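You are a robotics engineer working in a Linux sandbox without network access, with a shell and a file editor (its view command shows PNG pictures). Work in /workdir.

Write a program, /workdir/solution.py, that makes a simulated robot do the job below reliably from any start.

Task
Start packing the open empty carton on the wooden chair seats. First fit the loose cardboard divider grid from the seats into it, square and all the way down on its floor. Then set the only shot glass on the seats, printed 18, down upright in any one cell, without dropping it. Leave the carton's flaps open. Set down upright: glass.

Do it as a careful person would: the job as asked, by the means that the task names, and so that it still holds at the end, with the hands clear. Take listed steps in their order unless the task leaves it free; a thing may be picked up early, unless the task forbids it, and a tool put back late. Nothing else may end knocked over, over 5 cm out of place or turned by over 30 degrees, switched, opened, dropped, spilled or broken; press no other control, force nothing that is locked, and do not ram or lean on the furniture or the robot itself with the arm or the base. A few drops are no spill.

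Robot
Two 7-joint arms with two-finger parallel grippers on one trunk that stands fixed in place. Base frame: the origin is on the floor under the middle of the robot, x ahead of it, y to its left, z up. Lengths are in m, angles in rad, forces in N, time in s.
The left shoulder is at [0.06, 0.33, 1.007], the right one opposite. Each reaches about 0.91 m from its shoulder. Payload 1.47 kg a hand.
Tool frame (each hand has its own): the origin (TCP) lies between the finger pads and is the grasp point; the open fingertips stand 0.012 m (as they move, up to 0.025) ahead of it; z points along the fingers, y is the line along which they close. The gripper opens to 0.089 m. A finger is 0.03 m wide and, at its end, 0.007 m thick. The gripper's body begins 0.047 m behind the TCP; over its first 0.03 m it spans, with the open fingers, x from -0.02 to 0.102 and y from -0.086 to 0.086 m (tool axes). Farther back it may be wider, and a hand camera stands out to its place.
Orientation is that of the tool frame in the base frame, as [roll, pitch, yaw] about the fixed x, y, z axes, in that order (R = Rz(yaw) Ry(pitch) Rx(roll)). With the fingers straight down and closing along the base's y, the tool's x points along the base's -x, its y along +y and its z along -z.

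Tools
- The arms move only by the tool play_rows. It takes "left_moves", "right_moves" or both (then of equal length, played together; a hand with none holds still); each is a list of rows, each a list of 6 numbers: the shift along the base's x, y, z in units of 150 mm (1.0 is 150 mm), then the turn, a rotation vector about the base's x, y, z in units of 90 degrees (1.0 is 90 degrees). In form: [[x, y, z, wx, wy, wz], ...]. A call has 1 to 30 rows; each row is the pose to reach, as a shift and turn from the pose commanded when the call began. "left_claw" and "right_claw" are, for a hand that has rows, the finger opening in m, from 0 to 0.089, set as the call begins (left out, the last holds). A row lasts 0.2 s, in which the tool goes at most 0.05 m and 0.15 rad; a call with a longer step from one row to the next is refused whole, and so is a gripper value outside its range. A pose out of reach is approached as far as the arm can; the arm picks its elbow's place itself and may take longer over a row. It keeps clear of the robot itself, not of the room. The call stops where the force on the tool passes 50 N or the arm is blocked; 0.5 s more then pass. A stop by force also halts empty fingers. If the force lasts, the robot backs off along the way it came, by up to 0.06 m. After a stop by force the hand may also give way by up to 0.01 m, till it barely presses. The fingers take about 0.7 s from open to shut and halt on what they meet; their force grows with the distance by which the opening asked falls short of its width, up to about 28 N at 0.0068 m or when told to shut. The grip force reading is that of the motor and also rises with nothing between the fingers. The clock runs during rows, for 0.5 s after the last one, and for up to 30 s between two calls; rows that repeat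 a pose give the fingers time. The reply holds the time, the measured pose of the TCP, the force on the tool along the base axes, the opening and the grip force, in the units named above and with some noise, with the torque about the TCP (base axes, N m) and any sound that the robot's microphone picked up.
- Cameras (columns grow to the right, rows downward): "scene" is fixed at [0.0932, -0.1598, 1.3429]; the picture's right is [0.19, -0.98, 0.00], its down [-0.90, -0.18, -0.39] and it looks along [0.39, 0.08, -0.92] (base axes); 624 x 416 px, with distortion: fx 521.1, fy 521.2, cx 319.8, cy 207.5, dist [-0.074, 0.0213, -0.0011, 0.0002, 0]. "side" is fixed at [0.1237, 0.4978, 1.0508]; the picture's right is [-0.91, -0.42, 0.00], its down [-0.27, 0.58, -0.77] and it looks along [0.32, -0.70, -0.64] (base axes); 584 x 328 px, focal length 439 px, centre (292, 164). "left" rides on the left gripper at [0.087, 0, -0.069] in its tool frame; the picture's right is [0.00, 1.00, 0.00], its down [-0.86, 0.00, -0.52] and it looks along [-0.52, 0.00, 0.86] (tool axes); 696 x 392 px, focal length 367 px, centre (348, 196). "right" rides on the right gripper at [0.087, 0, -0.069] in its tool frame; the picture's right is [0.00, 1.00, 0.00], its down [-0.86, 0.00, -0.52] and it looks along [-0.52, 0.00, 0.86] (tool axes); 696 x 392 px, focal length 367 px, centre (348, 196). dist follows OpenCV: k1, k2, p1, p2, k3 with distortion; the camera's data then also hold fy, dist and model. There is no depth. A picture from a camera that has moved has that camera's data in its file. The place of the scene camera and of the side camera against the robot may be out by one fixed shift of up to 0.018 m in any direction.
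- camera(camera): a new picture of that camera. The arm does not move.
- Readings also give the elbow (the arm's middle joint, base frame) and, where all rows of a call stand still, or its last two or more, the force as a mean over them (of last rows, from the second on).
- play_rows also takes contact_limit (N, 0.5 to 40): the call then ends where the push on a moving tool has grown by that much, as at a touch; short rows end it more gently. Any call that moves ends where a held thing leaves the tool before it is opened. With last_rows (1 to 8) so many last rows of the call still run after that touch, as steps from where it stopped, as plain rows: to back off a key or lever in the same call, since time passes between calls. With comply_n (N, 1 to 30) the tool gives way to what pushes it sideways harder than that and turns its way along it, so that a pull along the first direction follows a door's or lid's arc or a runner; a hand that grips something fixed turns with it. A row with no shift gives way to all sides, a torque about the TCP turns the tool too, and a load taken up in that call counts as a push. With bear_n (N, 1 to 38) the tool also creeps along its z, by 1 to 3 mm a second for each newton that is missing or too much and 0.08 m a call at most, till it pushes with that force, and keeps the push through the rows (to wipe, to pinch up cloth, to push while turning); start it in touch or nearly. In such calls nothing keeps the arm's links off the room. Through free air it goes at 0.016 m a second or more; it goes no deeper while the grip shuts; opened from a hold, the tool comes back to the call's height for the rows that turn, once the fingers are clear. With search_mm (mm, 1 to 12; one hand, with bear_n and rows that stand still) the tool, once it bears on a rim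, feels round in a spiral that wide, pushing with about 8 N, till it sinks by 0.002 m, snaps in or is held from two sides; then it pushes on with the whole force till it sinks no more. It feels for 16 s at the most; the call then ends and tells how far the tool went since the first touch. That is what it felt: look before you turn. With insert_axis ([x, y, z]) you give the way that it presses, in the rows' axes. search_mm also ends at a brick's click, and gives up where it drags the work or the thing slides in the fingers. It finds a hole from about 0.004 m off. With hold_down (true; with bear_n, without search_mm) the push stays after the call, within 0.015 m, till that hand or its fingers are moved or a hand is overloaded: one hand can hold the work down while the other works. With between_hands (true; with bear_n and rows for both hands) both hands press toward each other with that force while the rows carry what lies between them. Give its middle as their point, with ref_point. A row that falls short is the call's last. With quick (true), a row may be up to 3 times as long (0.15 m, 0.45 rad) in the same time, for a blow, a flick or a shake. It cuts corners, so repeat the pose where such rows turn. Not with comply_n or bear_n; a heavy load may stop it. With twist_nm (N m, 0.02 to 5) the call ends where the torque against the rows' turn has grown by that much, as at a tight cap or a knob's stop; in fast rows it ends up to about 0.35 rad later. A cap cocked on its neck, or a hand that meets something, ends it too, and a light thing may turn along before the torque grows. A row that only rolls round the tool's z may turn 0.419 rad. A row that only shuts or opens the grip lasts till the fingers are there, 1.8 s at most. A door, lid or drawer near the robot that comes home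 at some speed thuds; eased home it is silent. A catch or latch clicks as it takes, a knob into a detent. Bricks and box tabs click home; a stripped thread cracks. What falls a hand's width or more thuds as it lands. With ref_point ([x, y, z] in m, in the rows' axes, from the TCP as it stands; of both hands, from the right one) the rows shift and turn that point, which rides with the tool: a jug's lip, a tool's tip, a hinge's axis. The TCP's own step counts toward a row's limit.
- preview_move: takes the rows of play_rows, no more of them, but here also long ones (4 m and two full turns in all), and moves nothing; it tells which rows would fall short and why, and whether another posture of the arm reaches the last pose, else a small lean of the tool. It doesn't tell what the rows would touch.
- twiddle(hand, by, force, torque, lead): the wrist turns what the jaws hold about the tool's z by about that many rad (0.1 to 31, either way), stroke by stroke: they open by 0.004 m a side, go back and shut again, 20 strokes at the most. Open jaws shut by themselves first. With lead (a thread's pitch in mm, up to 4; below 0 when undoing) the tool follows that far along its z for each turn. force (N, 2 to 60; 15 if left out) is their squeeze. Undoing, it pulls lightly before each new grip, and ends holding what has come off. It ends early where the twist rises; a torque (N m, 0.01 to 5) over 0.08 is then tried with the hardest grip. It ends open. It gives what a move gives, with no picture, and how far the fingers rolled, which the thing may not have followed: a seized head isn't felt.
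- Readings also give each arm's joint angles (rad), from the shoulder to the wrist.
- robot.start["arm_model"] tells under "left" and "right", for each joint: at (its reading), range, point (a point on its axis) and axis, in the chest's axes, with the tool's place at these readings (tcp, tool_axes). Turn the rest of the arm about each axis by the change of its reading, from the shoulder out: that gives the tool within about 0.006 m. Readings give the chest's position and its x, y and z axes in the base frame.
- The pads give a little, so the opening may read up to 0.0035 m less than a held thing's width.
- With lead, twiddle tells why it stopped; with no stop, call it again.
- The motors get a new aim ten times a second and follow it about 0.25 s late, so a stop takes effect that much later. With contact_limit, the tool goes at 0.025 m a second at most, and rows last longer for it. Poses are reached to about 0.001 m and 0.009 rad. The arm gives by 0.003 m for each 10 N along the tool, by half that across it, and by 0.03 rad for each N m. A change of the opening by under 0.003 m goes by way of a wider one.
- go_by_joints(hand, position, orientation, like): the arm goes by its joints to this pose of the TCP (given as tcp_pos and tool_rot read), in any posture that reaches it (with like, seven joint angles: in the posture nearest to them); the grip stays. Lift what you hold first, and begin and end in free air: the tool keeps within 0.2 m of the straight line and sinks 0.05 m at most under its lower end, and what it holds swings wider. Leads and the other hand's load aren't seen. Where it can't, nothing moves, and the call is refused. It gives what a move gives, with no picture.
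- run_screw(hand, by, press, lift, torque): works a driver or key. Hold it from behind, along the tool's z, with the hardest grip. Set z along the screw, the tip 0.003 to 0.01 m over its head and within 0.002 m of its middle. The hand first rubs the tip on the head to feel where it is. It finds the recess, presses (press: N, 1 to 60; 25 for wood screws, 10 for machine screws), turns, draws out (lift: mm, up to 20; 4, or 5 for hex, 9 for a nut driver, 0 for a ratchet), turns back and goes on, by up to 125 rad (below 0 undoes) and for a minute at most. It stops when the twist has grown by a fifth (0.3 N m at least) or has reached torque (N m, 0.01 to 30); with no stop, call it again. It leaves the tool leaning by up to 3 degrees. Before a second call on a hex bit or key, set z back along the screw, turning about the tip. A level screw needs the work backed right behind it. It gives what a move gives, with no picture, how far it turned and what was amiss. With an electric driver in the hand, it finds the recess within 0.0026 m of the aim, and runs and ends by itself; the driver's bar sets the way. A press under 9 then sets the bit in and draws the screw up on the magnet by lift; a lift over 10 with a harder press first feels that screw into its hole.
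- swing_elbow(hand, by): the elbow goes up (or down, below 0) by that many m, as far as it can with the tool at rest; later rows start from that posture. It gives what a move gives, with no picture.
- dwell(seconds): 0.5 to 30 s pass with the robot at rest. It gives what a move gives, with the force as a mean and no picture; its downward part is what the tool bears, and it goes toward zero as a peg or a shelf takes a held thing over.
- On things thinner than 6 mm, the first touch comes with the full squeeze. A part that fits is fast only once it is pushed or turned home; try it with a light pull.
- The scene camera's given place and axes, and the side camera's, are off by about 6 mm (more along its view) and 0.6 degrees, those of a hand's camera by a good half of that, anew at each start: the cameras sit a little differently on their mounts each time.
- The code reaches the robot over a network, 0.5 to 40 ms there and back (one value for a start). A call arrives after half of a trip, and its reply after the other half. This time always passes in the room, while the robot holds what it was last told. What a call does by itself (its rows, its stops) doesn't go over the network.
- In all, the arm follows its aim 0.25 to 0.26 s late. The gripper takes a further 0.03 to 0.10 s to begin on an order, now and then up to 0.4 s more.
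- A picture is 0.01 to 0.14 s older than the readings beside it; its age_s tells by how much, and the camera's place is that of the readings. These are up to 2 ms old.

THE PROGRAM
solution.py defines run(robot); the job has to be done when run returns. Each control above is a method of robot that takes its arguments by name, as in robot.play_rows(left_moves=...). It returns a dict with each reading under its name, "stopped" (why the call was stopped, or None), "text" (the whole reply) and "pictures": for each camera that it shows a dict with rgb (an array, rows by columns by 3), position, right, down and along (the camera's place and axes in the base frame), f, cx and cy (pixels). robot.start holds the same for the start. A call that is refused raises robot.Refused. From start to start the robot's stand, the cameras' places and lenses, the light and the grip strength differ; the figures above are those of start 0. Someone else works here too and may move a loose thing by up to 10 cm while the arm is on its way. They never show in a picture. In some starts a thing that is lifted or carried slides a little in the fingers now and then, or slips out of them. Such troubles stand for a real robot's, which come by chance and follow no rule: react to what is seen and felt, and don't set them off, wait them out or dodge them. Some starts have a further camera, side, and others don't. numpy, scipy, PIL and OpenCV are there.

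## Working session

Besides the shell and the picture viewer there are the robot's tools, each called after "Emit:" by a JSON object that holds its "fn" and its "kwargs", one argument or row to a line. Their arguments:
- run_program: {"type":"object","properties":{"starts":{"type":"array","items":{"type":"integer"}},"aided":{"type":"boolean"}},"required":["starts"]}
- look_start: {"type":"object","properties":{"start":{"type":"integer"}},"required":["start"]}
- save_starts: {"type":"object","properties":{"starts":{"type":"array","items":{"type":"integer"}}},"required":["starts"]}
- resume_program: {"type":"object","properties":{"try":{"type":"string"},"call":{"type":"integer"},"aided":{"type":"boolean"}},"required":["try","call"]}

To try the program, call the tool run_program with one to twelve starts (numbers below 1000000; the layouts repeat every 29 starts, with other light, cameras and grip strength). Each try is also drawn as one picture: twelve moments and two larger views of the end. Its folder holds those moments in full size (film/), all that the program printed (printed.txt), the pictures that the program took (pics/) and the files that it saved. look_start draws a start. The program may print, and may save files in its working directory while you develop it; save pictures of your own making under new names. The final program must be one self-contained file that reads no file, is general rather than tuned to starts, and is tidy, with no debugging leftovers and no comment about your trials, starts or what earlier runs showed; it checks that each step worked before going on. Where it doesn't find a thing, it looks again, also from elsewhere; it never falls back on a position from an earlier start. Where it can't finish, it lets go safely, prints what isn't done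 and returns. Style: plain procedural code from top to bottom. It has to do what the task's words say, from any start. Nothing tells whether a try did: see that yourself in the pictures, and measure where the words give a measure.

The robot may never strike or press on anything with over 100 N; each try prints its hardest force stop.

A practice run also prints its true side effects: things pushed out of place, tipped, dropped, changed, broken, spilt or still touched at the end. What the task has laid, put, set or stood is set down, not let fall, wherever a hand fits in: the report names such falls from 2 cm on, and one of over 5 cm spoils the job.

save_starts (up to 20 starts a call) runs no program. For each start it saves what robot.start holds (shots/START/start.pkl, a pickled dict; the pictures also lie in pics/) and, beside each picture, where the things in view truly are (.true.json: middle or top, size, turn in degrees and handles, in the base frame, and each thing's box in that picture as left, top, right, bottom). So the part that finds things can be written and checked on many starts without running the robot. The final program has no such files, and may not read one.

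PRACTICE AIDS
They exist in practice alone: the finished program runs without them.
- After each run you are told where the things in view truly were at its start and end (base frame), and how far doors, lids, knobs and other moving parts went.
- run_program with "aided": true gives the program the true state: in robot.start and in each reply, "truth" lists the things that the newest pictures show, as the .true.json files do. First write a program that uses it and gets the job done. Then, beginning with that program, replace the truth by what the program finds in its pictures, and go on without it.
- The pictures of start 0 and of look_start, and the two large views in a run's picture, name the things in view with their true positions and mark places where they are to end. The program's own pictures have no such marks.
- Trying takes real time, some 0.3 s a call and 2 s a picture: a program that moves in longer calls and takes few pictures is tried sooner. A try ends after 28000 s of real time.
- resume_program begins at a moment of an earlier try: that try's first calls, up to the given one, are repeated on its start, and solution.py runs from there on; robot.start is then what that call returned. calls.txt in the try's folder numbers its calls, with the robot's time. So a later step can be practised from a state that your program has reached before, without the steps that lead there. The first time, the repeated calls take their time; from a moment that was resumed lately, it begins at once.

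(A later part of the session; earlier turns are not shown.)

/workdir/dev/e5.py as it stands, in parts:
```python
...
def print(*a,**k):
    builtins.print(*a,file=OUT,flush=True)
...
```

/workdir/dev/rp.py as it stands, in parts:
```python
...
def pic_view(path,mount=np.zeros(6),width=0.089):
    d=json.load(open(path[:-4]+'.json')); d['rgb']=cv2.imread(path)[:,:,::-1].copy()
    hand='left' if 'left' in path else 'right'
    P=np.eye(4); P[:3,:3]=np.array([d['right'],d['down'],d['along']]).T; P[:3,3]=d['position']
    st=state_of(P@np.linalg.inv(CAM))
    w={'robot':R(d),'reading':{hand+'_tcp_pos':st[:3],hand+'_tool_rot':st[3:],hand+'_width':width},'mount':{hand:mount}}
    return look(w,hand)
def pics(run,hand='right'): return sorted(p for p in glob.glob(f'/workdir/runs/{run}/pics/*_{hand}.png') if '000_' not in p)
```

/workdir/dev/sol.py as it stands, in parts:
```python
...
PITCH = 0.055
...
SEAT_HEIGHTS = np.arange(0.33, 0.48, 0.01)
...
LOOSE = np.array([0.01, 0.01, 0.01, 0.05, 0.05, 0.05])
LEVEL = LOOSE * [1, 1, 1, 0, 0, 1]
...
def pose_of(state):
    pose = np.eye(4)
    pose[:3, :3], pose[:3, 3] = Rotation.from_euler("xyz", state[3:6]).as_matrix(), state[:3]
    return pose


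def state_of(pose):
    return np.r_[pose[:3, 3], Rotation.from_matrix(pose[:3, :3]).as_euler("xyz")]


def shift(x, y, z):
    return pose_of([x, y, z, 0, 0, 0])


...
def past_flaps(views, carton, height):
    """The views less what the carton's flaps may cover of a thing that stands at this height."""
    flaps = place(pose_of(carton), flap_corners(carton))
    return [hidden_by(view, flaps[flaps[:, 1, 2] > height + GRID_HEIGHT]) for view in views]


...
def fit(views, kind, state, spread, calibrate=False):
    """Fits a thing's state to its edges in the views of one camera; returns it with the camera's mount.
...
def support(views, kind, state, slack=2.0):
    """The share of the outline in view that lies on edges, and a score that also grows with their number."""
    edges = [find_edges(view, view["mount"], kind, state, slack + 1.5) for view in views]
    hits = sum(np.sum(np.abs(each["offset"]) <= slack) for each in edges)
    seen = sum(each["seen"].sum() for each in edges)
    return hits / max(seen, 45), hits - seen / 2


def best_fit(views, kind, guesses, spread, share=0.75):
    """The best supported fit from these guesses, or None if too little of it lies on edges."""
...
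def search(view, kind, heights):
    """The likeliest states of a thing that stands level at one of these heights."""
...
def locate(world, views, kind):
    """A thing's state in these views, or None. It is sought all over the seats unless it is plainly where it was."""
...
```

View /workdir/runs/019_start2741/film.png

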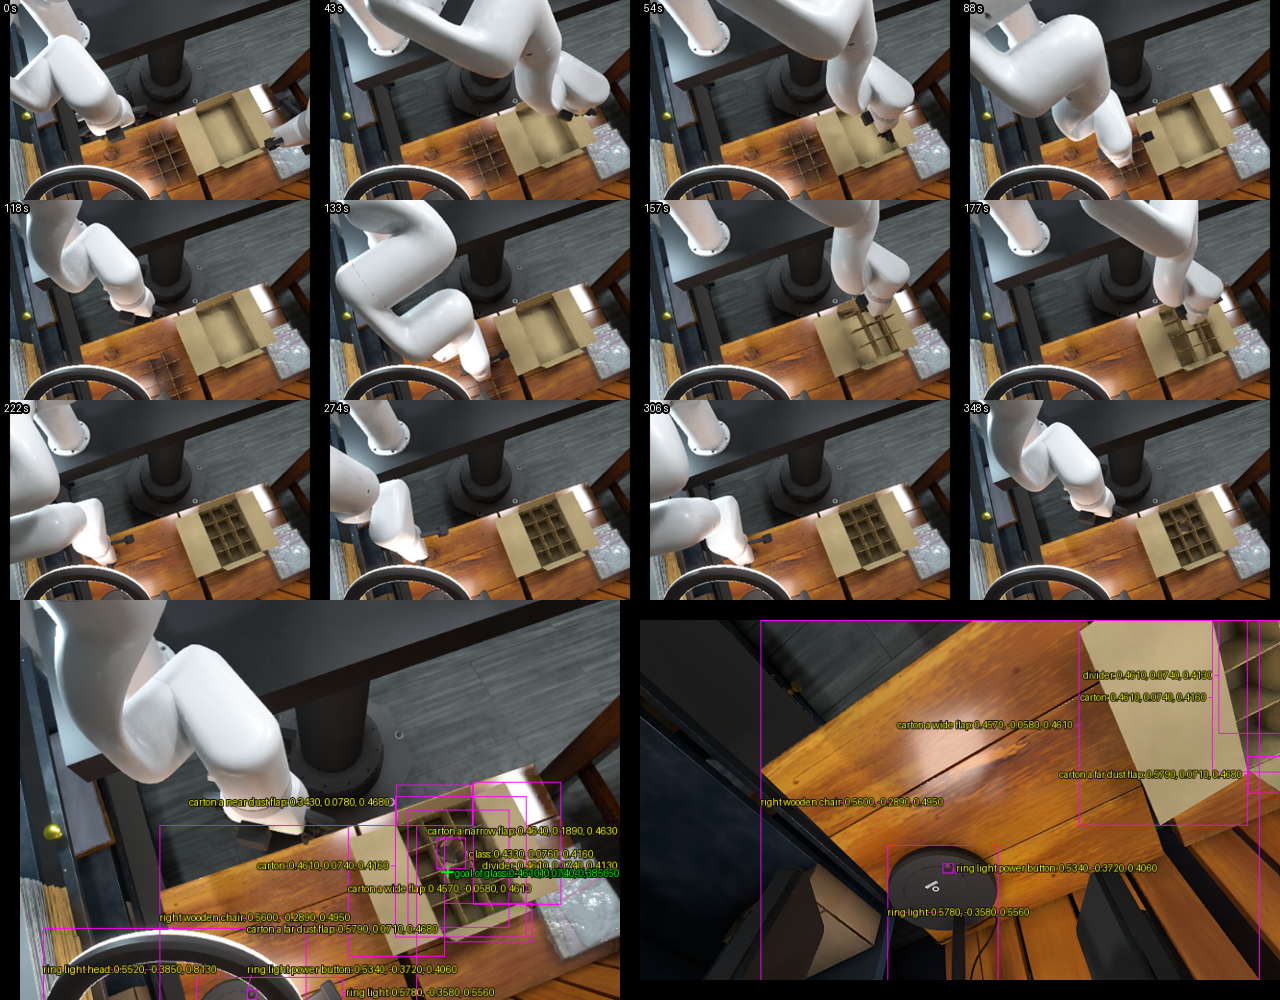

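View /workdir/runs/019_start48611/film.png

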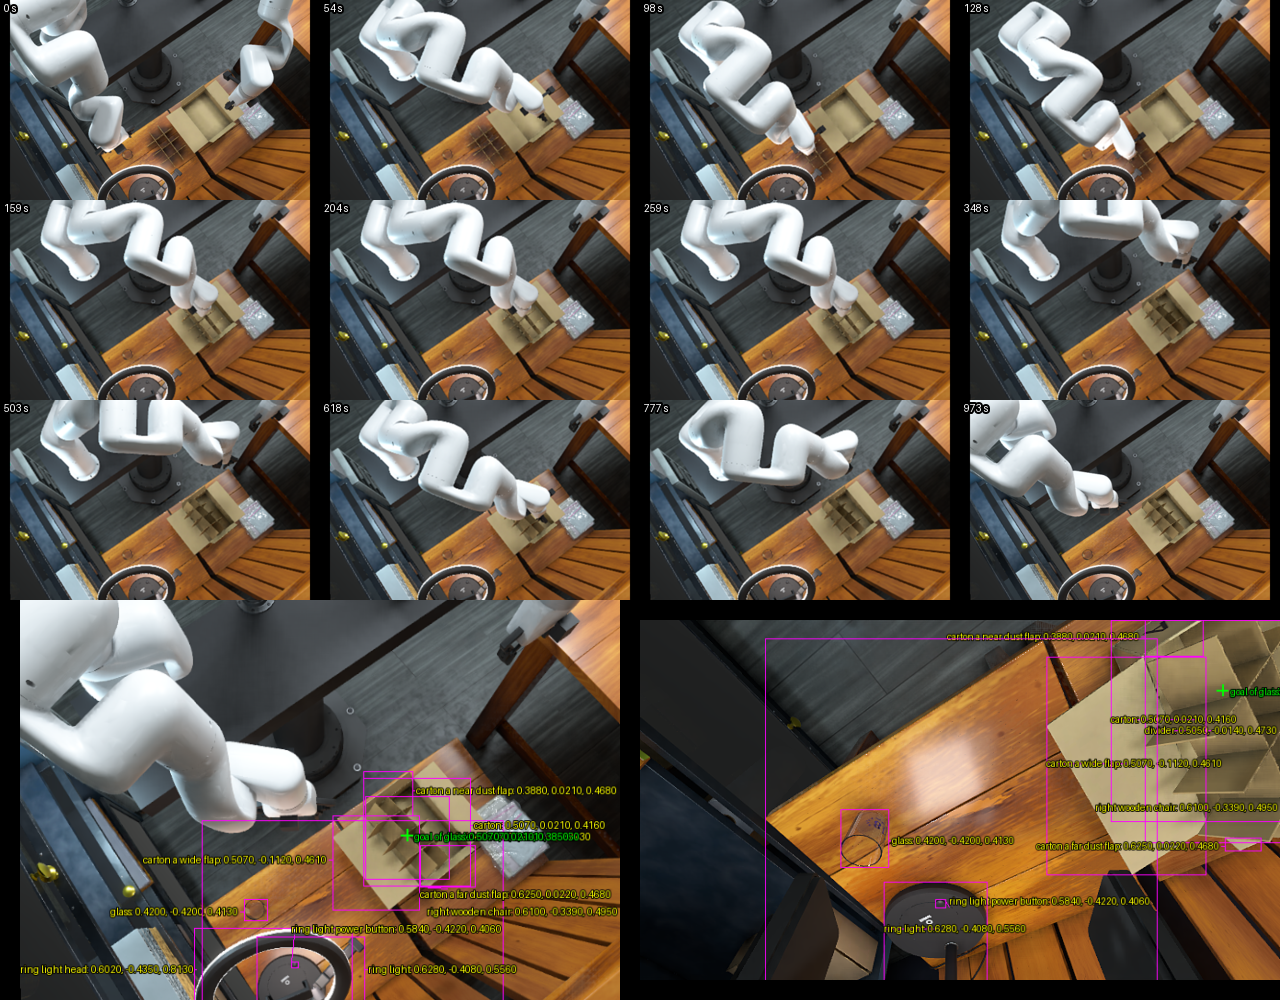

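```bash
cd /workdir && cat build.sh; ls dev; echo; cat dev/harness.py 2>/dev/null | head -120; for s in 2741 48611; do echo == $s; awk '{printf "%s:%s:%s ", $1,$2,substr($4,1,4)}' runs/019_start$s/calls.txt | cut -c1-3200; echo; ls runs/019_start$s/pics | grep png | tr '\n' ' ' | cut -c1-1500; echo; done
```

```text
#!/bin/bash
# dev build: program + harness (+ optional fault file); "final" = program alone
cd /workdir
if [ "$1" = final ]; then cp dev/sol.py solution.py; else cat dev/sol.py dev/wrap.py $1 > solution.py; fi
python3 -c "import ast;ast.parse(open('solution.py').read())" && wc -l solution.py
a1.py
a2.py
a3.py
a4.py
a5.py
arm.py
base.py
c1.py
c2.py
c3.py
cl.py
data.py
ds.py
e1.py
e2.py
e3.py
e4.py
e5.py
e6.py
fault.py
lamp.py
mkfault.py
mounts.pkl
ov.py
p1.py
p2.py
rp.py
shape.pkl
shape.py
showlog.py
sol.py
sol_v1.py
sol_v2.py
sol_v3.py
sol_v4.py
t1.py
t2.py
t3.py
t4.py
t5.py
t6.py
t7.py
t8.py
util.py
vis.py
wrap.py

== 2741
1:2.6:play 2:3.6:play 3:5.3:play 4:6.7:go_b 5:7.6:play 6:7.6:came 7:9.4:play 8:9.4:came 9:11.2:play 10:11.2:came 11:43.3:play 12:43.3:came 13:46.7:play 14:46.7:came 15:48.9:play 16:48.9:came 17:54.2:play 18:54.3:came 19:57.8:play 20:57.8:came 21:59.6:play 22:59.6:came 23:61.5:play 24:61.6:came 25:81.7:play 26:82.4:go_b 27:82.5:came 28:88.2:play 29:89.5:play 30:90.5:play 31:90.5:came 32:91.8:play 33:92.7:play 34:94.3:play 35:96.6:play 36:96.6:came 37:100.2:play 38:100.2:came 39:102.0:play 40:102.0:came 41:103.9:play 42:103.9:came 43:117.7:play 44:118.5:go_b 45:118.5:came 46:125.4:play 47:126.7:play 48:127.8:play 49:127.9:came 50:130.8:play 51:130.8:came 52:132.5:play 53:133.8:play 54:136.4:play 55:138.1:play 56:138.1:came 57:141.5:play 58:141.5:came 59:143.2:play 60:143.3:came 61:147.6:play 62:149.3:play 63:151.3:play 64:151.3:came 65:152.8:play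 66:152.8:came 67:154.4:play 68:154.4:came 69:156.3:play 70:157.5:play 71:157.5:came 72:159.1:play 73:159.1:came 74:165.9:play 75:166.0:came 76:167.7:play 77:167.7:came 78:172.2:play 79:174.0:play 80:176.7:play 81:181.6:play 82:181.6:came 83:183.6:play 84:185.7:play 85:188.4:play 86:189.8:play 87:191.1:play 88:191.1:came 89:194.7:play 90:194.7:came 91:196.4:play 92:196.4:came 93:198.2:play 94:198.2:came 95:210.3:play 96:211.1:go_b 97:211.1:came 98:217.5:play 99:218.9:play 100:219.8:play 101:219.8:came 102:222.2:play 103:222.3:came 104:223.9:play 105:225.2:play 106:227.0:play 107:228.9:play 108:228.9:came 109:233.5:play 110:233.6:came 111:236.8:play 112:236.8:came 113:239.1:play 114:240.1:play 115:259.1:play 116:263.8:play 117:265.4:play 118:266.7:play 119:268.5:play 120:270.2:play 121:271.1:play 122:272.1:play 123:273.8:play 124:277.1:play 125:277.1:came 126:280.7:play 127:280.7:came 128:282.5:play 129:282.5:came 130:284.2:play 131:284.2:came 132:290.1:play 133:291.0:go_b 134:291.0:came 135:296.2:play 136:297.5:play 137:298.5:play 138:298.5:came 139:300.9:play 140:300.9:came 141:302.5:play 142:303.9:play 143:305.6:play 144:307.6:play 145:307.6:came 146:312.1:play 147:312.1:came 148:315.4:play 149:315.5:came 150:318.4:play 151:318.4:came 152:322.6:play 153:322.6:came 154:324.4:play 155:326.1:play 156:329.1:play 157:330.0:play 158:331.7:play 159:331.7:came 160:335.2:play 161:335.3:came 162:337.8:play 163:337.8:came 164:339.7:play 165:339.8:came 166:347.5:play 167:348.3:go_b 168:348.3:came 

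000_left.png 000_right.png 000_scene.png 000_side.png 007_right.png 009_right.png 012_right.png 015_right.png 017_right.png 020_right.png 023_right.png 025_right.png 028_right.png 030_right.png 034_left.png 039_right.png 045_right.png 048_right.png 050_right.png 052_right.png 056_left.png 061_right.png 063_right.png 069_right.png 072_left.png 074_right.png 079_left.png 081_left.png 083_left.png 087_right.png 089_left.png 092_left.png 094_right.png 100_right.png 107_right.png 109_right.png 111_right.png 113_right.png 117_left.png 121_right.png 124_right.png 129_right.png 131_left.png 134_right.png 149_right.png 151_right.png 153_right.png 155_right.png 159_left.png 163_right.png 165_right.png 171_right.png 173_left.png 175_right.png 177_right.png 180_right.png 186_right.png 188_right.png 190_right.png 193_right.png 196_left.png 

== 48611
1:2.8:play 2:3.9:play 3:5.7:play 4:12.1:go_b 5:13.0:play 6:13.0:came 7:14.9:play 8:15.0:came 9:16.7:play 10:16.7:came 11:48.8:play 12:48.9:came 13:52.2:play 14:52.2:came 15:54.4:play 16:54.4:came 17:59.0:play 18:59.1:came 19:62.6:play 20:62.6:came 21:64.3:play 22:64.3:came 23:66.1:play 24:66.1:came 25:85.6:play 26:86.3:go_b 27:86.3:came 28:92.4:play 29:93.7:play 30:94.6:play 31:94.6:came 32:96.0:play 33:96.9:play 34:98.4:play 35:100.9:play 36:100.9:came 37:104.4:play 38:104.4:came 39:106.2:play 40:106.2:came 41:108.1:play 42:108.2:came 43:120.8:play 44:121.6:go_b 45:121.6:came 46:127.1:play 47:128.4:play 48:129.3:play 49:129.3:came 50:132.3:play 51:132.3:came 52:134.0:play 53:135.3:play 54:137.4:play 55:139.2:play 56:139.2:came 57:142.7:play 58:142.7:came 59:144.4:play 60:144.4:came 61:148.7:play 62:150.2:play 63:151.7:play 64:151.7:came 65:155.3:dwel 66:155.3:came 67:159.1:dwel 68:159.1:came 69:162.8:dwel 70:162.8:came 71:166.4:dwel 72:166.4:came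 73:170.2:dwel 74:170.2:came 75:173.9:dwel 76:173.9:came 77:177.7:dwel 78:177.7:came 79:181.4:dwel 80:181.4:came 81:185.1:dwel 82:185.1:came 83:188.8:dwel 84:188.8:came 85:192.6:dwel 86:192.6:came 87:196.2:dwel 88:196.2:came 89:199.9:dwel 90:199.9:came 91:203.7:dwel 92:203.7:came 93:207.3:dwel 94:207.3:came 95:211.0:dwel 96:211.0:came 97:214.7:dwel 98:214.7:came 99:218.4:dwel 100:218.5:came 101:222.1:dwel 102:222.1:came 103:225.9:dwel 104:225.9:came 105:229.6:dwel 106:229.6:came 107:233.3:dwel 108:233.3:came 109:237.0:dwel 110:237.0:came 111:240.7:dwel 112:240.7:came 113:244.4:dwel 114:244.4:came 115:248.0:dwel 116:248.1:came 117:251.7:dwel 118:251.7:came 119:255.4:dwel 120:255.4:came 121:259.1:dwel 122:259.1:came 123:262.8:dwel 124:262.8:came 125:266.5:dwel 126:266.5:came 127:270.2:dwel 128:270.2:came 129:273.9:dwel 130:273.9:came 131:277.6:dwel 132:277.6:came 133:281.3:dwel 134:281.4:came 135:285.1:dwel 136:285.1:came 137:288.7:dwel 138:288.7:came 139:292.4:dwel 140:292.4:came 141:296.1:dwel 142:296.2:came 143:299.9:dwel 144:300.9:play 145:302.7:play 146:304.8:play 147:306.1:play 148:307.2:play 149:308.3:play 150:308.4:came 151:311.9:play 152:311.9:came 153:313.6:play 154:313.7:came 155:315.4:play 156:315.4:came 157:348.1:play 158:348.1:came 159:350.1:play 160:350.1:came 161:351.9:play 162:351.9:came 163:353.2:play 164:353.2:came 165:385.8:play 166:385.8:came 167:389.3:play 168:389.4:came 169:391.2:play 170:391.2:came 171:393.0:play 172:393.0:came 173:425.7:play 174:425.8:came 175:427.7:play 176:427.7:came 177:429.4:play 178:429.5:came 179:430.8:play 180:430.8:came 181:463.3:play 182:463.4:came 183:466.9:play 184:466.9:came 185:468.6:play 186:468.6:came 187:470.4:play 188:470.4:came 189:503.1:play 190:503.1:came 191:505.1:play 192:505.1:came 193:506.8:play 194:506.9:came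 195:508.2:play 196:508.2:came 197:540.7:play 198:540.8:came 199:544.3:play 200:544.3:came 201:546.1:play 202:546.1:came 203:547.8:play 204:547.8:came 205:580.7:play 206:580.7:came 207:582.7:play 208:582.7:came 209:584.4:play 210:584.4:came 211:585.8:play 212:585.8:came 213:618.3:play 214:618.3:came 215:621.9:play 216:621.9:came 217:623.6:play 218:623.6:came 219:625.4:play 220:625.4:came 221:658.1:play 222:658.1:came 223:660.1:play 

000_left.png 000_right.png 000_scene.png 000_side.png 008_right.png 010_right.png 012_right.png 015_right.png 017_right.png 020_right.png 022_right.png 025_right.png 027_right.png 029_right.png 033_left.png 038_right.png 044_right.png 047_right.png 049_right.png 051_right.png 055_left.png 060_right.png 062_right.png 068_right.png 071_left.png 073_right.png 078_left.png 080_left.png 083_left.png 085_left.png 087_left.png 090_left.png 092_left.png 094_left.png 097_left.png 099_left.png 101_left.png 104_left.png 106_left.png 108_left.png 111_left.png 113_left.png 115_left.png 118_left.png 120_left.png 122_left.png 124_left.png 127_left.png 129_left.png 131_left.png 133_left.png 136_left.png 138_left.png 140_left.png 142_left.png 145_left.png 147_left.png 149_left.png 151_left.png 154_left.png 156_left.png 158_left.png 160_left.png 163_left.png 165_left.png 167_left.png 176_right.png 178_right.png 180_right.png 182_right.png 185_right.png 187_right.png 189_right.png 191_right.png 194_right.png 196_right.png 198_right.png 200_right.png 203_right.png 205_right.png 207_right.png 209_right.png 212_right.png 214_right.png 216_right.png 218_right.png 221_right.png 223_right.png 225_right.png 227_right.png 230_right.png 232_right.png 234_right.png 236_right.png 239_right.png 241_right.png 243_right.png 245_right.png 248_right.png 250_right.png 252_right.png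 254_right.png 257_right.png 259_right.png 261_right.png 263_right.png 266_right.png 268_right.png 270_right.png 272_right.png 275_r
```

```bash
cd /workdir && cat dev/wrap.py; cat dev/showlog.py | head -40; cat dev/rp.py | head -60; python3 -c "
from PIL import Image
import glob
for s,names in ((48611,['060_right','062_right','068_right','071_left','073_right','078_left']),(2741,['061_right','063_right','069_right','072_left','074_right','079_left'])):
    im=Image.new('RGB',(696*2,392*3))
    for i,n in enumerate(names):
        im.paste(Image.open(f'runs/019_start{s}/pics/{n}.png'),(696*(i%2),392*(i//2)))
    im.save(f'/tmp/m{s}.png')
"
```

```text
# ======================= dev harness =======================
import pickle as _pk, time as _tm
_run = run
_T = open('trace.txt', 'w'); _PICS = []; _TR = {}; _W = {}
FAULT = None
def _log(*a): print(*a, file=_T, flush=True)
def _f(v, k=1e3, n=1): return np.round(np.array(v, float) * k, n).tolist()
class _Proxy:
    def __init__(s, r): s.r = r; s.start = r.start; s.Refused = r.Refused; s.last = r.start
    def _truth(s, r):
        for x in r.get('truth') or []:
            if x['name'] in ('divider', 'glass', 'carton', 'ring light') and x['centre'][1] < 0.4:
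                v = (x['centre'], x['yaw'], x['tilt'])
                if _TR.get(x['name']) != v: _log('    TRUTH', x['name'], v)
                _TR[x['name']] = v
    def camera(s, camera):
        r = s.r.camera(camera=camera); s._truth(r)
        _PICS.append(dict(cam=camera, pic=dict(r['pictures'][camera]), state={k: v for k, v in s.last.items() if k not in ('pictures', 'arm_model')}, truth=dict(_TR),
                          world={k: (dict(v) if isinstance(v, dict) else v) for k, v in _W.get('w', {}).items() if k not in ('robot', 'reading')}, tag=_W.get('tag')))
        _log('  pic', len(_PICS) - 1, camera, _W.get('tag')); return r
    def _did(s, r, what):
        s.last = r
        _log(f"t={r['time']:.1f}", what, 'at', _f(r['right_tcp_pos']), 'F', r['right_force'], 'M', r['right_moment'], 'w', r['right_width'], 'q', np.round(r['right_joint angles'], 2).tolist(), (r['stopped'] or '')[:150])
        for l in r['text'].split('\n'):
            if 'sound' in l or 'heard' in l: _log('   ', l); print(r['time'], l[:100])
        s._truth(r); return r
    def play_rows(s, **k):
        if FAULT: FAULT(s, k)
        return s._did(s.r.play_rows(**k), str({a: b for a, b in k.items() if 'moves' not in a}))
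    def dwell(s, **k): return s._did(s.r.dwell(**k), 'dwell')
    def go_by_joints(s, **k): return s._did(s.r.go_by_joints(**k), 'joints')
def _hook(name, show=None):
    f = globals()[name]
    def g(world, *a, **k):
        _W['w'] = world; old = _W.get('tag'); _W['tag'] = name; t = _tm.process_time()
        try: r = f(world, *a, **k)
        finally: _W['tag'] = old
        _log('>>', name, f'cpu {_tm.process_time()-t:.1f}', show(world, a, r) if show else ''); return r
    globals()[name] = g
def _st(s): return None if s is None else _f(s[:6])
_hook('calibrate', lambda w, a, r: (_st(w['carton']), _f(w['mount']['right'])))
_hook('survey', lambda w, a, r: {k: _st(w[k]) for k in ('carton', 'lamp', 'divider', 'glass')})
_hook('plan', lambda w, a, r: [_st(state_of(p)) for p in (r[0], r[3])])
_hook('watch_carton', lambda w, a, r: (_f(r), _st(w['carton'])))
_hook('see_hold', lambda w, a, r: ('hold', _st(state_of(np.linalg.inv(fingers_down(0, 0, 0, 0)) .dot(np.eye(4)) @ w['hold'])), 'world', _st(state_of(tool_pose(w) @ w['hold']))))
for _n in ('lower_divider', 'lower_glass', 'press_divider'): _hook(_n, lambda w, a, r: r)
for _n in ('take_hold', 'clear_hand', 'lift_from_carton'): _hook(_n)
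_best_fit = best_fit
def best_fit(views, kind, guesses, spread, share=0.75):
    s = _best_fit(views, kind, guesses, spread, 0); sup = support(views, kind, s)
    _log('   fit', kind, 'ok' if sup[0] >= share else 'NO', _st(s), np.round(sup, 2).tolist()); return s if sup[0] >= share else None
_check = check
def check(c, m):
    if not c: _log('!!', m)
    _check(c, m)
PRELUDE = None
def run(robot):
    import os; _log(os.getcwd())
    try:
        p = _Proxy(robot)
        if PRELUDE: PRELUDE(p)
        _run(p)
    finally: _pk.dump(_PICS, open('log.pkl', 'wb'))
import sys; sys.path+=['/workdir','/workdir/dev']
from util import *; from mont import mont
L=pickle.load(open(sys.argv[1]+'/log.pkl','rb')); tags=sys.argv[4:]
S=[r for i,r in enumerate(L) if r['tag'] in tags or str(i) in tags]
mont([np.ascontiguousarray(r['pic']['rgb'][:,:,::-1]) for r in S],'/workdir/v/a.png',int(sys.argv[2]),int(sys.argv[3]),[r['tag'] for r in S])
"""views from a run's pics folder (no log.pkl needed)"""
import sys; sys.path+=['/workdir','/workdir/dev']
import json, glob, numpy as np, cv2
import sol
from sol import *
CAM=np.eye(4); CAM[:3,:3]=np.array([[0,1,0],[-np.cos(.5411),0,-np.sin(.5411)],[-np.sin(.5411),0,np.cos(.5411)]]).T; CAM[:3,3]=[.087,0,-.069]
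class R:
    def __init__(s,pic): s.pic=pic
    def camera(s,camera): return {'pictures':{camera:s.pic}}
def pic_view(path,mount=np.zeros(6),width=0.089):
    d=json.load(open(path[:-4]+'.json')); d['rgb']=cv2.imread(path)[:,:,::-1].copy()
    hand='left' if 'left' in path else 'right'
    P=np.eye(4); P[:3,:3]=np.array([d['right'],d['down'],d['along']]).T; P[:3,3]=d['position']
    st=state_of(P@np.linalg.inv(CAM))
    w={'robot':R(d),'reading':{hand+'_tcp_pos':st[:3],hand+'_tool_rot':st[3:],hand+'_width':width},'mount':{hand:mount}}
    return look(w,hand)
def pics(run,hand='right'): return sorted(p for p in glob.glob(f'/workdir/runs/{run}/pics/*_{hand}.png') if '000_' not in p)
```

View /tmp/m48611.png

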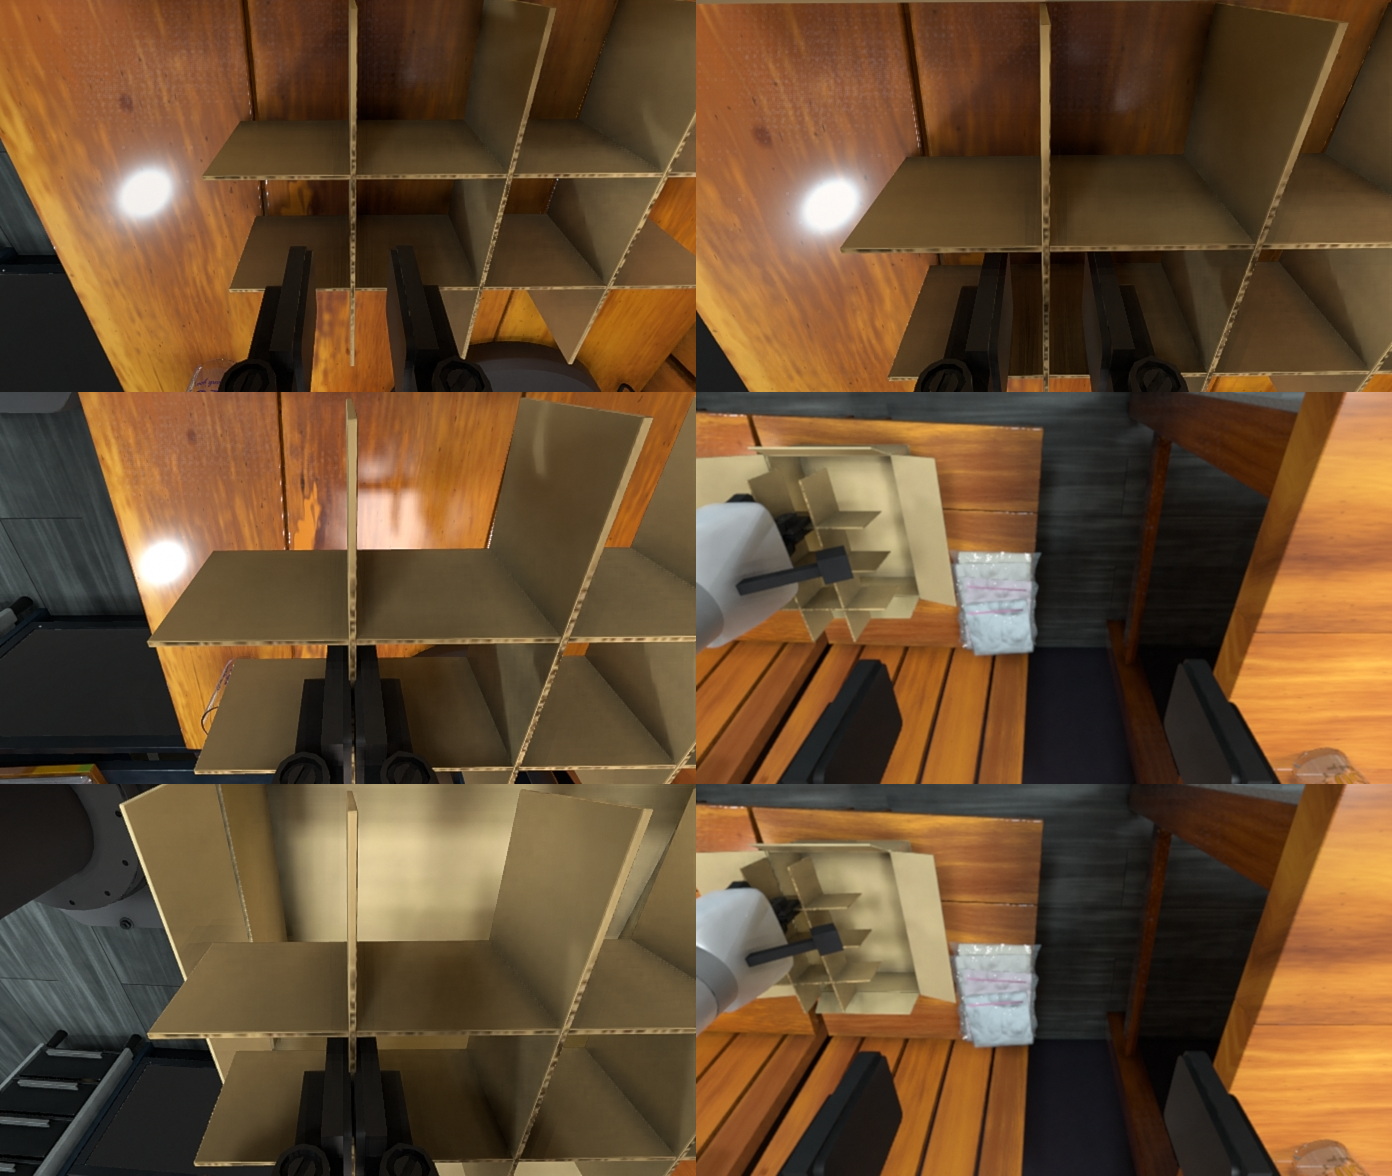

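View /tmp/m2741.png

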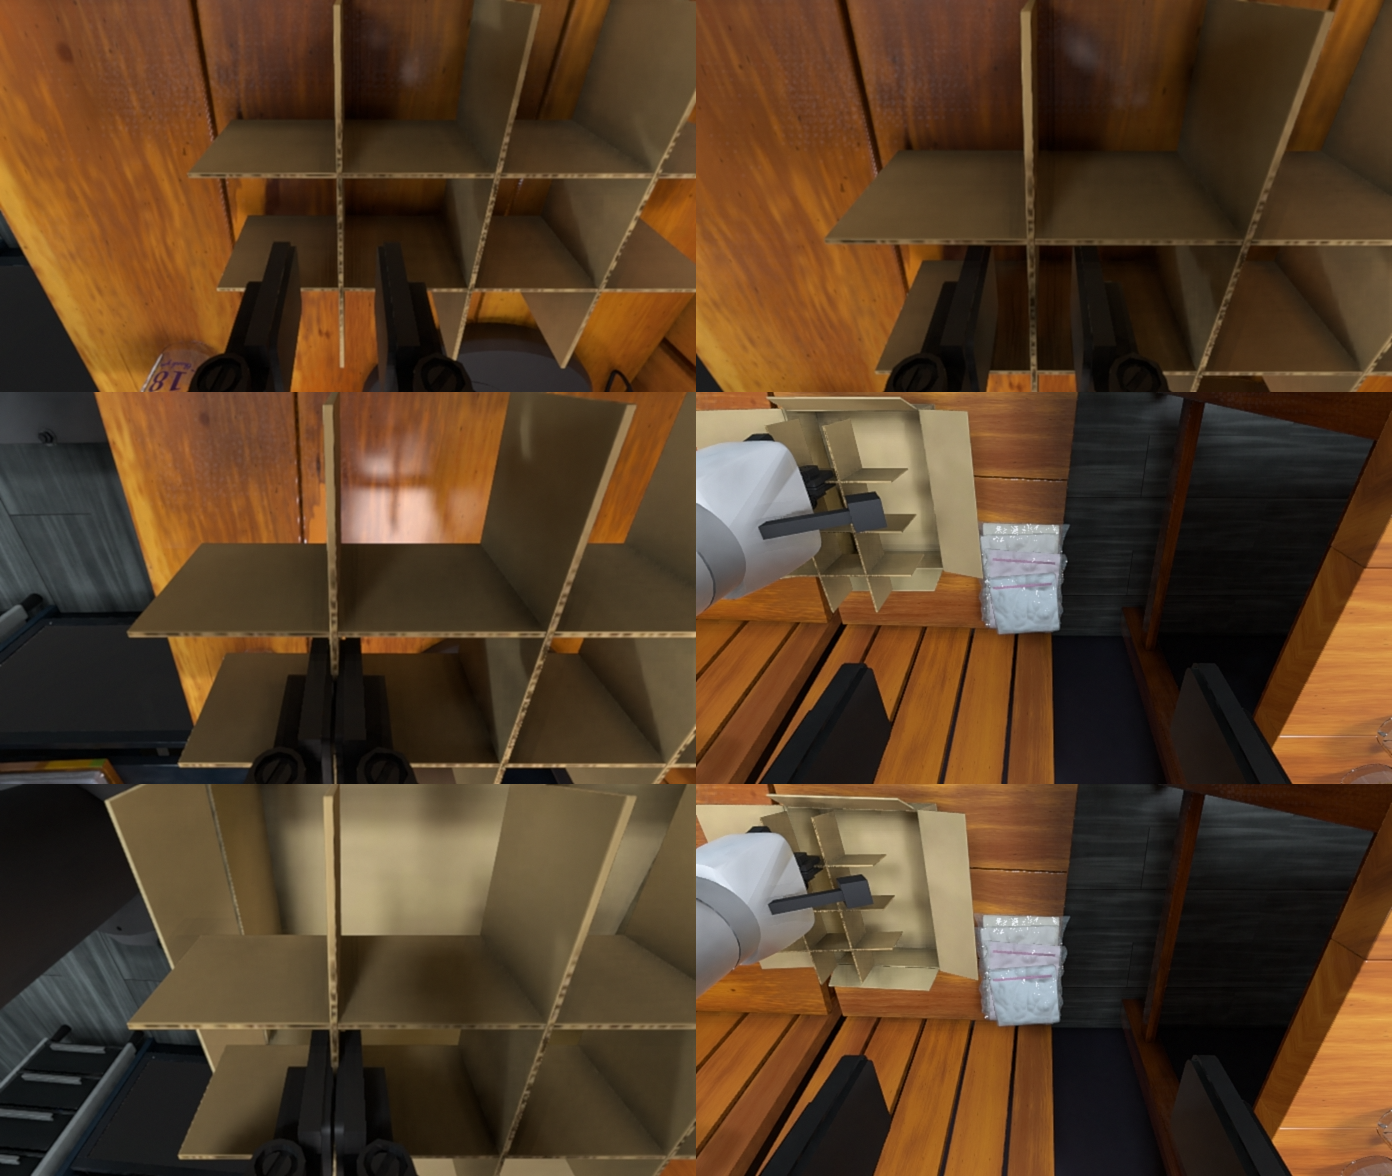

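```bash
cd /workdir && cat > dev/r1.py <<'E'
from rp import *
import rp
np.set_printoptions(precision=4,suppress=True,linewidth=200)
def calib(run):
    P=pics(run); views=[pic_view(p) for p in P[:6]]
    g=[fit(views[:3],'carton',x,LEVEL)[0] for x in search(views[2],'carton',SEAT_HEIGHTS)]
    c=max(g,key=lambda s:support(views[:3],'carton',s,4.0)[1])
    return fit(views,'carton',c,np.r_[LEVEL,[0.1]*4],calibrate=True)
if __name__=='__main__':
  for run,surv,over,grip,holds in (('019_start48611',['044','047','049','051'],'060','062',['068','073']),('019_start2741',['045','048','050','052'],'061','063',['069','074','087','094'])):
    c,m=calib(run); print(run,c[:6],m)
    V=lambda n,w=0.089: pic_view(f'/workdir/runs/{run}/pics/{n}_right.png',m,w)
    w={'carton':c}
    d=locate(w,[V(n) for n in surv],'divider'); print('survey',d)
    for n in (over,grip):
        v=past_flaps([V(n,0.025)],c,d[2]); d=best_fit(v,'divider',[d],LOOSE); print(n,d,support(v,'divider',d))
    hold=np.linalg.inv(pose_of(v[0]['hand']))@pose_of(d); print('hold',state_of(hold))
    for n in holds:
        v=[V(n,0.002)]; e=state_of(pose_of(v[0]['hand'])@hold); f=fit(v,'divider',e,LOOSE)[0]
        print(n,'expected',support(v,'divider',e),'fitted',support(v,'divider',f), state_of(np.linalg.inv(pose_of(e))@pose_of(f)))
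        for x in (-1,0,1): print('    ',[tuple(np.round(support(v,'divider',state_of(pose_of(f)@shift(x*PITCH,y*PITCH,0))),2).tolist()) for y in (-1,0,1)])
E
cd dev && python3 r1.py
```

```text
019_start48611 [ 0.4998  0.0202  0.381   0.      0.     -0.0003] [-0.0016 -0.001  -0.0003  0.0024  0.0063  0.0084]
survey [ 0.571  -0.2449  0.3802 -0.0007  0.0026  0.0003]
060 [ 0.5713 -0.2447  0.3817  0.0071 -0.0022 -0.0003] (np.float64(0.9925925925925926), np.float64(66.5))
062 [ 0.5712 -0.2445  0.3819  0.0067 -0.0025  0.0001] (np.float64(0.9753086419753086), np.float64(38.5))
hold [ 0.0011  0.0542  0.0616 -3.1339 -0.0011  1.5696]
068 expected (np.float64(0.6933333333333334), np.float64(14.5)) fitted (np.float64(1.0), np.float64(36.5)) [ 0.0009 -0.0008  0.0002 -0.0058 -0.0038  0.0023]
     [(0.76, 12.5), (0.77, 28.5), (0.59, 9.5)]
     [(0.73, 16.5), (1.0, 36.5), (0.75, 18.5)]
     [(0.64, 14.5), (1.0, 26.0), (0.8, 14.0)]
073 expected (np.float64(0.68), np.float64(13.5)) fitted (np.float64(0.7971014492753623), np.float64(20.5)) [-0.0015 -0.0021  0.0013 -0.0349  0.023  -0.0201]
     [(0.36, -0.5), (0.65, 13.5), (0.73, 19.0)]
     [(0.38, 3.5), (0.8, 20.5), (0.92, 25.0)]
     [(0.38, 3.0), (0.79, 15.5), (0.91, 19.5)]
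019_start2741 [ 0.4496  0.07    0.3811  0.      0.     -0.0025] [ 0.0037  0.0007  0.0011  0.0047 -0.0002  0.0011]
survey [ 0.5363 -0.2181  0.3795 -0.0009  0.0021 -0.0119]
061 [ 0.5373 -0.2184  0.3818  0.0066 -0.0043 -0.0101] (np.float64(0.9926470588235294), np.float64(67.0))
063 [ 0.5364 -0.2178  0.3814  0.0077 -0.0037 -0.0115] (np.float64(1.0), np.float64(43.0))
hold [ 0.0011  0.0553  0.062  -3.1323  0.0043  1.5717]
069 expected (np.float64(0.9736842105263158), np.float64(36.0)) fitted (np.float64(1.0), np.float64(38.0)) [-0.0001 -0.0003 -0.0002 -0.0014  0.0008  0.0025]
     [(0.73, 11.5), (0.74, 26.5), (0.71, 16.0)]
     [(0.73, 16.5), (1.0, 38.0), (1.0, 27.0)]
     [(0.67, 15.0), (1.0, 27.5), (0.8, 18.0)]
074 expected (np.float64(0.8289473684210527), np.float64(25.0)) fitted (np.float64(0.8933333333333333), np.float64(29.5)) [-0.0002 -0.0004 -0.0002 -0.0038  0.0012  0.001 ]
     [(0.51, 0.5), (0.63, 14.0), (0.71, 16.0)]
     [(0.53, 7.5), (0.89, 29.5), (1.0, 27.0)]
     [(0.47, 6.0), (0.85, 19.0), (0.8, 18.0)]
087 expected (np.float64(0.8266666666666667), np.float64(24.5)) fitted (np.float64(0.9342105263157895), np.float64(33.0)) [-0.0011 -0.0009  0.0003 -0.0178  0.0106 -0.0052]
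     [(0.41, -4.5), (0.6, 11.0), (0.68, 14.0)]
     [(0.62, 11.0), (0.93, 33.0), (1.0, 28.0)]
     [(0.58, 11.0), (0.95, 24.5), (0.84, 19.0)]
094 expected (np.float64(0.8421052631578947), np.float64(26.0)) fitted (np.float64(0.9066666666666666), np.float64(30.5)) [-0.0002 -0.0005 -0.0001 -0.0077  0.0019  0.0018]
     [(0.59, 4.5), (0.65, 16.5), (0.65, 11.5)]
     [(0.69, 14.5), (0.91, 30.5), (0.89, 21.5)]
     [(0.64, 14.0), (0.93, 23.0), (0.71, 14.0)]
```

```bash
cd /workdir && ls runs/*/log.pkl | wc -l; ls runs/*/log.pkl | cut -d/ -f2 | tr '\n' ' '; cat > dev/r2.py <<'E'
"""replay of divider pictures (seat close-ups and held) from runs that only have pics"""
from r1 import *
import pickle, os, sys
def seq(run):
    c,m=calib(run); out=[]
    P=pics(run); st=[pic_view(p,m)['hand'] for p in P]
    # the grip picture: lowest tool while near the seat, directly after one 41 mm above
    for i in range(7,len(P)):
        if abs(st[i-1][2]-st[i][2]-0.041)<0.004 and st[i][2]<c[2]+0.07 and np.linalg.norm(st[i-1][:2]-st[i][:2])<0.01: break
    else: return
    d=locate({'carton':c},[pic_view(p,m) for p in P[i-5:i-1]],'divider')
    return dict(run=run,c=c,m=m,d=d,P=P[i-1:i+4],Q=P[i+4:])
if __name__=='__main__':
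    from multiprocessing import Pool
    cv2.setNumThreads(1)
    runs=sorted(os.path.basename(p) for p in glob.glob('/workdir/runs/01[6-9]_*'))
    with Pool(2) as p: R=[r for r in p.map(seq,runs) if r]
    pickle.dump(R,open('seqs.pkl','wb')); print(len(R),len(runs))
E
cd dev && OMP_NUM_THREADS=1 timeout 570 python3 r2.py
```

```text
52
003_start0 006_start0 007_start1 007_start2 007_start3 007_start4 007_start5 007_start6 008_start10 008_start11 008_start12 008_start13 008_start14 008_start15 008_start16 008_start7 008_start8 008_start9 009_start3 010_start3 011_start14 011_start6 011_start7 011_start8 012_start17 012_start18 012_start19 012_start20 012_start21 012_start22 013_start23 013_start29 013_start30 013_start32 013_start33 013_start35 015_start30 015_start33 015_start36 015_start37 016_start101 016_start271828 016_start31415 016_start420911 016_start5207 016_start777001 016_start81344 016_start999983 017_start33 017_start37 017_start38 017_start39 
```

```bash
cd /workdir/dev && ls -la seqs.pkl 2>&1; pkill -f r2.py; sed -i 's/with Pool(2) as p: R=\[r for r in p.map(seq,runs) if r\]/R=[r for r in map(seq,runs[int(sys.argv[1])::2]) if r and not print(r["run"],r["d"],flush=True)]/; s/open(.seqs.pkl.,/open(f"seqs{sys.argv[1]}.pkl",/' r2.py && export OMP_NUM_THREADS=1 OPENBLAS_NUM_THREADS=1 && (python3 r2.py 0 > /tmp/s0.txt 2>&1 & python3 r2.py 1 > /tmp/s1.txt 2>&1 & wait); cat /tmp/s0.txt /tmp/s1.txt
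```

```text
ls: cannot access 'seqs.pkl': No such file or directory
Still running in the background as job /tmp/bash_jobs.1000/4a429da4d768 (pid 4307).
```

```bash
cat /tmp/s0.txt /tmp/s1.txt; top -bn1 | head -12
```

```text
016_start101 [ 0.5002 -0.1898  0.3798  0.0019  0.0036  0.001 ]
016_start31415 [ 0.5    -0.1893  0.3801  0.0002 -0.0029  0.0024]
016_start5207 [ 0.5003 -0.2408  0.3807 -0.0022 -0.0007  0.0008]
016_start81344 [ 0.4995 -0.1902  0.3799 -0.0039  0.0009  0.0003]
017_start33 [ 0.5002 -0.2398  0.3808  0.0021  0.0028  0.0005]
017_start38 [ 0.5257 -0.1957  0.3805  0.0032 -0.003   0.053 ]
018_start200 [ 0.5005 -0.1895  0.3797  0.0011  0.0008  0.0002]
018_start202 [ 0.4517 -0.2565  0.3802 -0.0009  0.0047 -0.0194]
016_start271828 [ 0.4992 -0.1906  0.3805 -0.      0.0025  0.0007]
016_start420911 [ 0.4995 -0.1904  0.3794 -0.0007  0.0009  0.0011]
016_start777001 [ 0.4997 -0.2411  0.3788 -0.0004  0.0027  0.0006]
016_start999983 [ 0.5006 -0.19    0.3798 -0.0001  0.001   0.0017]
017_start37 [ 0.4996 -0.1889  0.3818  0.0006  0.0045 -0.0006]
017_start39 [ 0.4503 -0.2908  0.3799 -0.0013 -0.0009 -0.0143]
018_start201 [ 0.5005 -0.1901  0.3803 -0.0008  0.0023  0.0007]
018_start203 [ 0.4498 -0.1912  0.3807 -0.001   0.0025 -0.001 ]
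top - 21:02:21 up  4:16,  0 users,  load average: 2.25, 1.99, 1.57
Tasks: 78 total, 3 running, 75 sleep, 0 d-sleep, 0 stopped, 0 zombie
%Cpu(s): 97.7 us,  2.3 sy,  0.0 ni,  0.0 id,  0.0 wa,  0.0 hi,  0.0 si,  0.0 st 
MiB Mem :   3987.3 total,   3265.9 free,    497.9 used,    447.0 buff/cache     
MiB Swap:      0.0 total,      0.0 free,      0.0 used.   3489.4 avail Mem 

  PID USER      PR  NI    VIRT    RES    SHR S  %CPU  %MEM     TIME+ COMMAND
 4313 agent     20   0  430068 129232  49932 R  97.3   3.2   9:31.61 python3.13
 4314 agent     20   0  430060 129160  49884 R  92.7   3.2   9:29.98 python3.13
    1 root      10 -10   62596  11616   9000 S   0.0   0.3   0:50.46 process_a+
    2 root      20   0       0      0      0 S   0.0   0.0   0:00.02 kthreadd
    3 root      20   0       0      0      0 S   0.0   0.0   0:00.00 pool_work+
```

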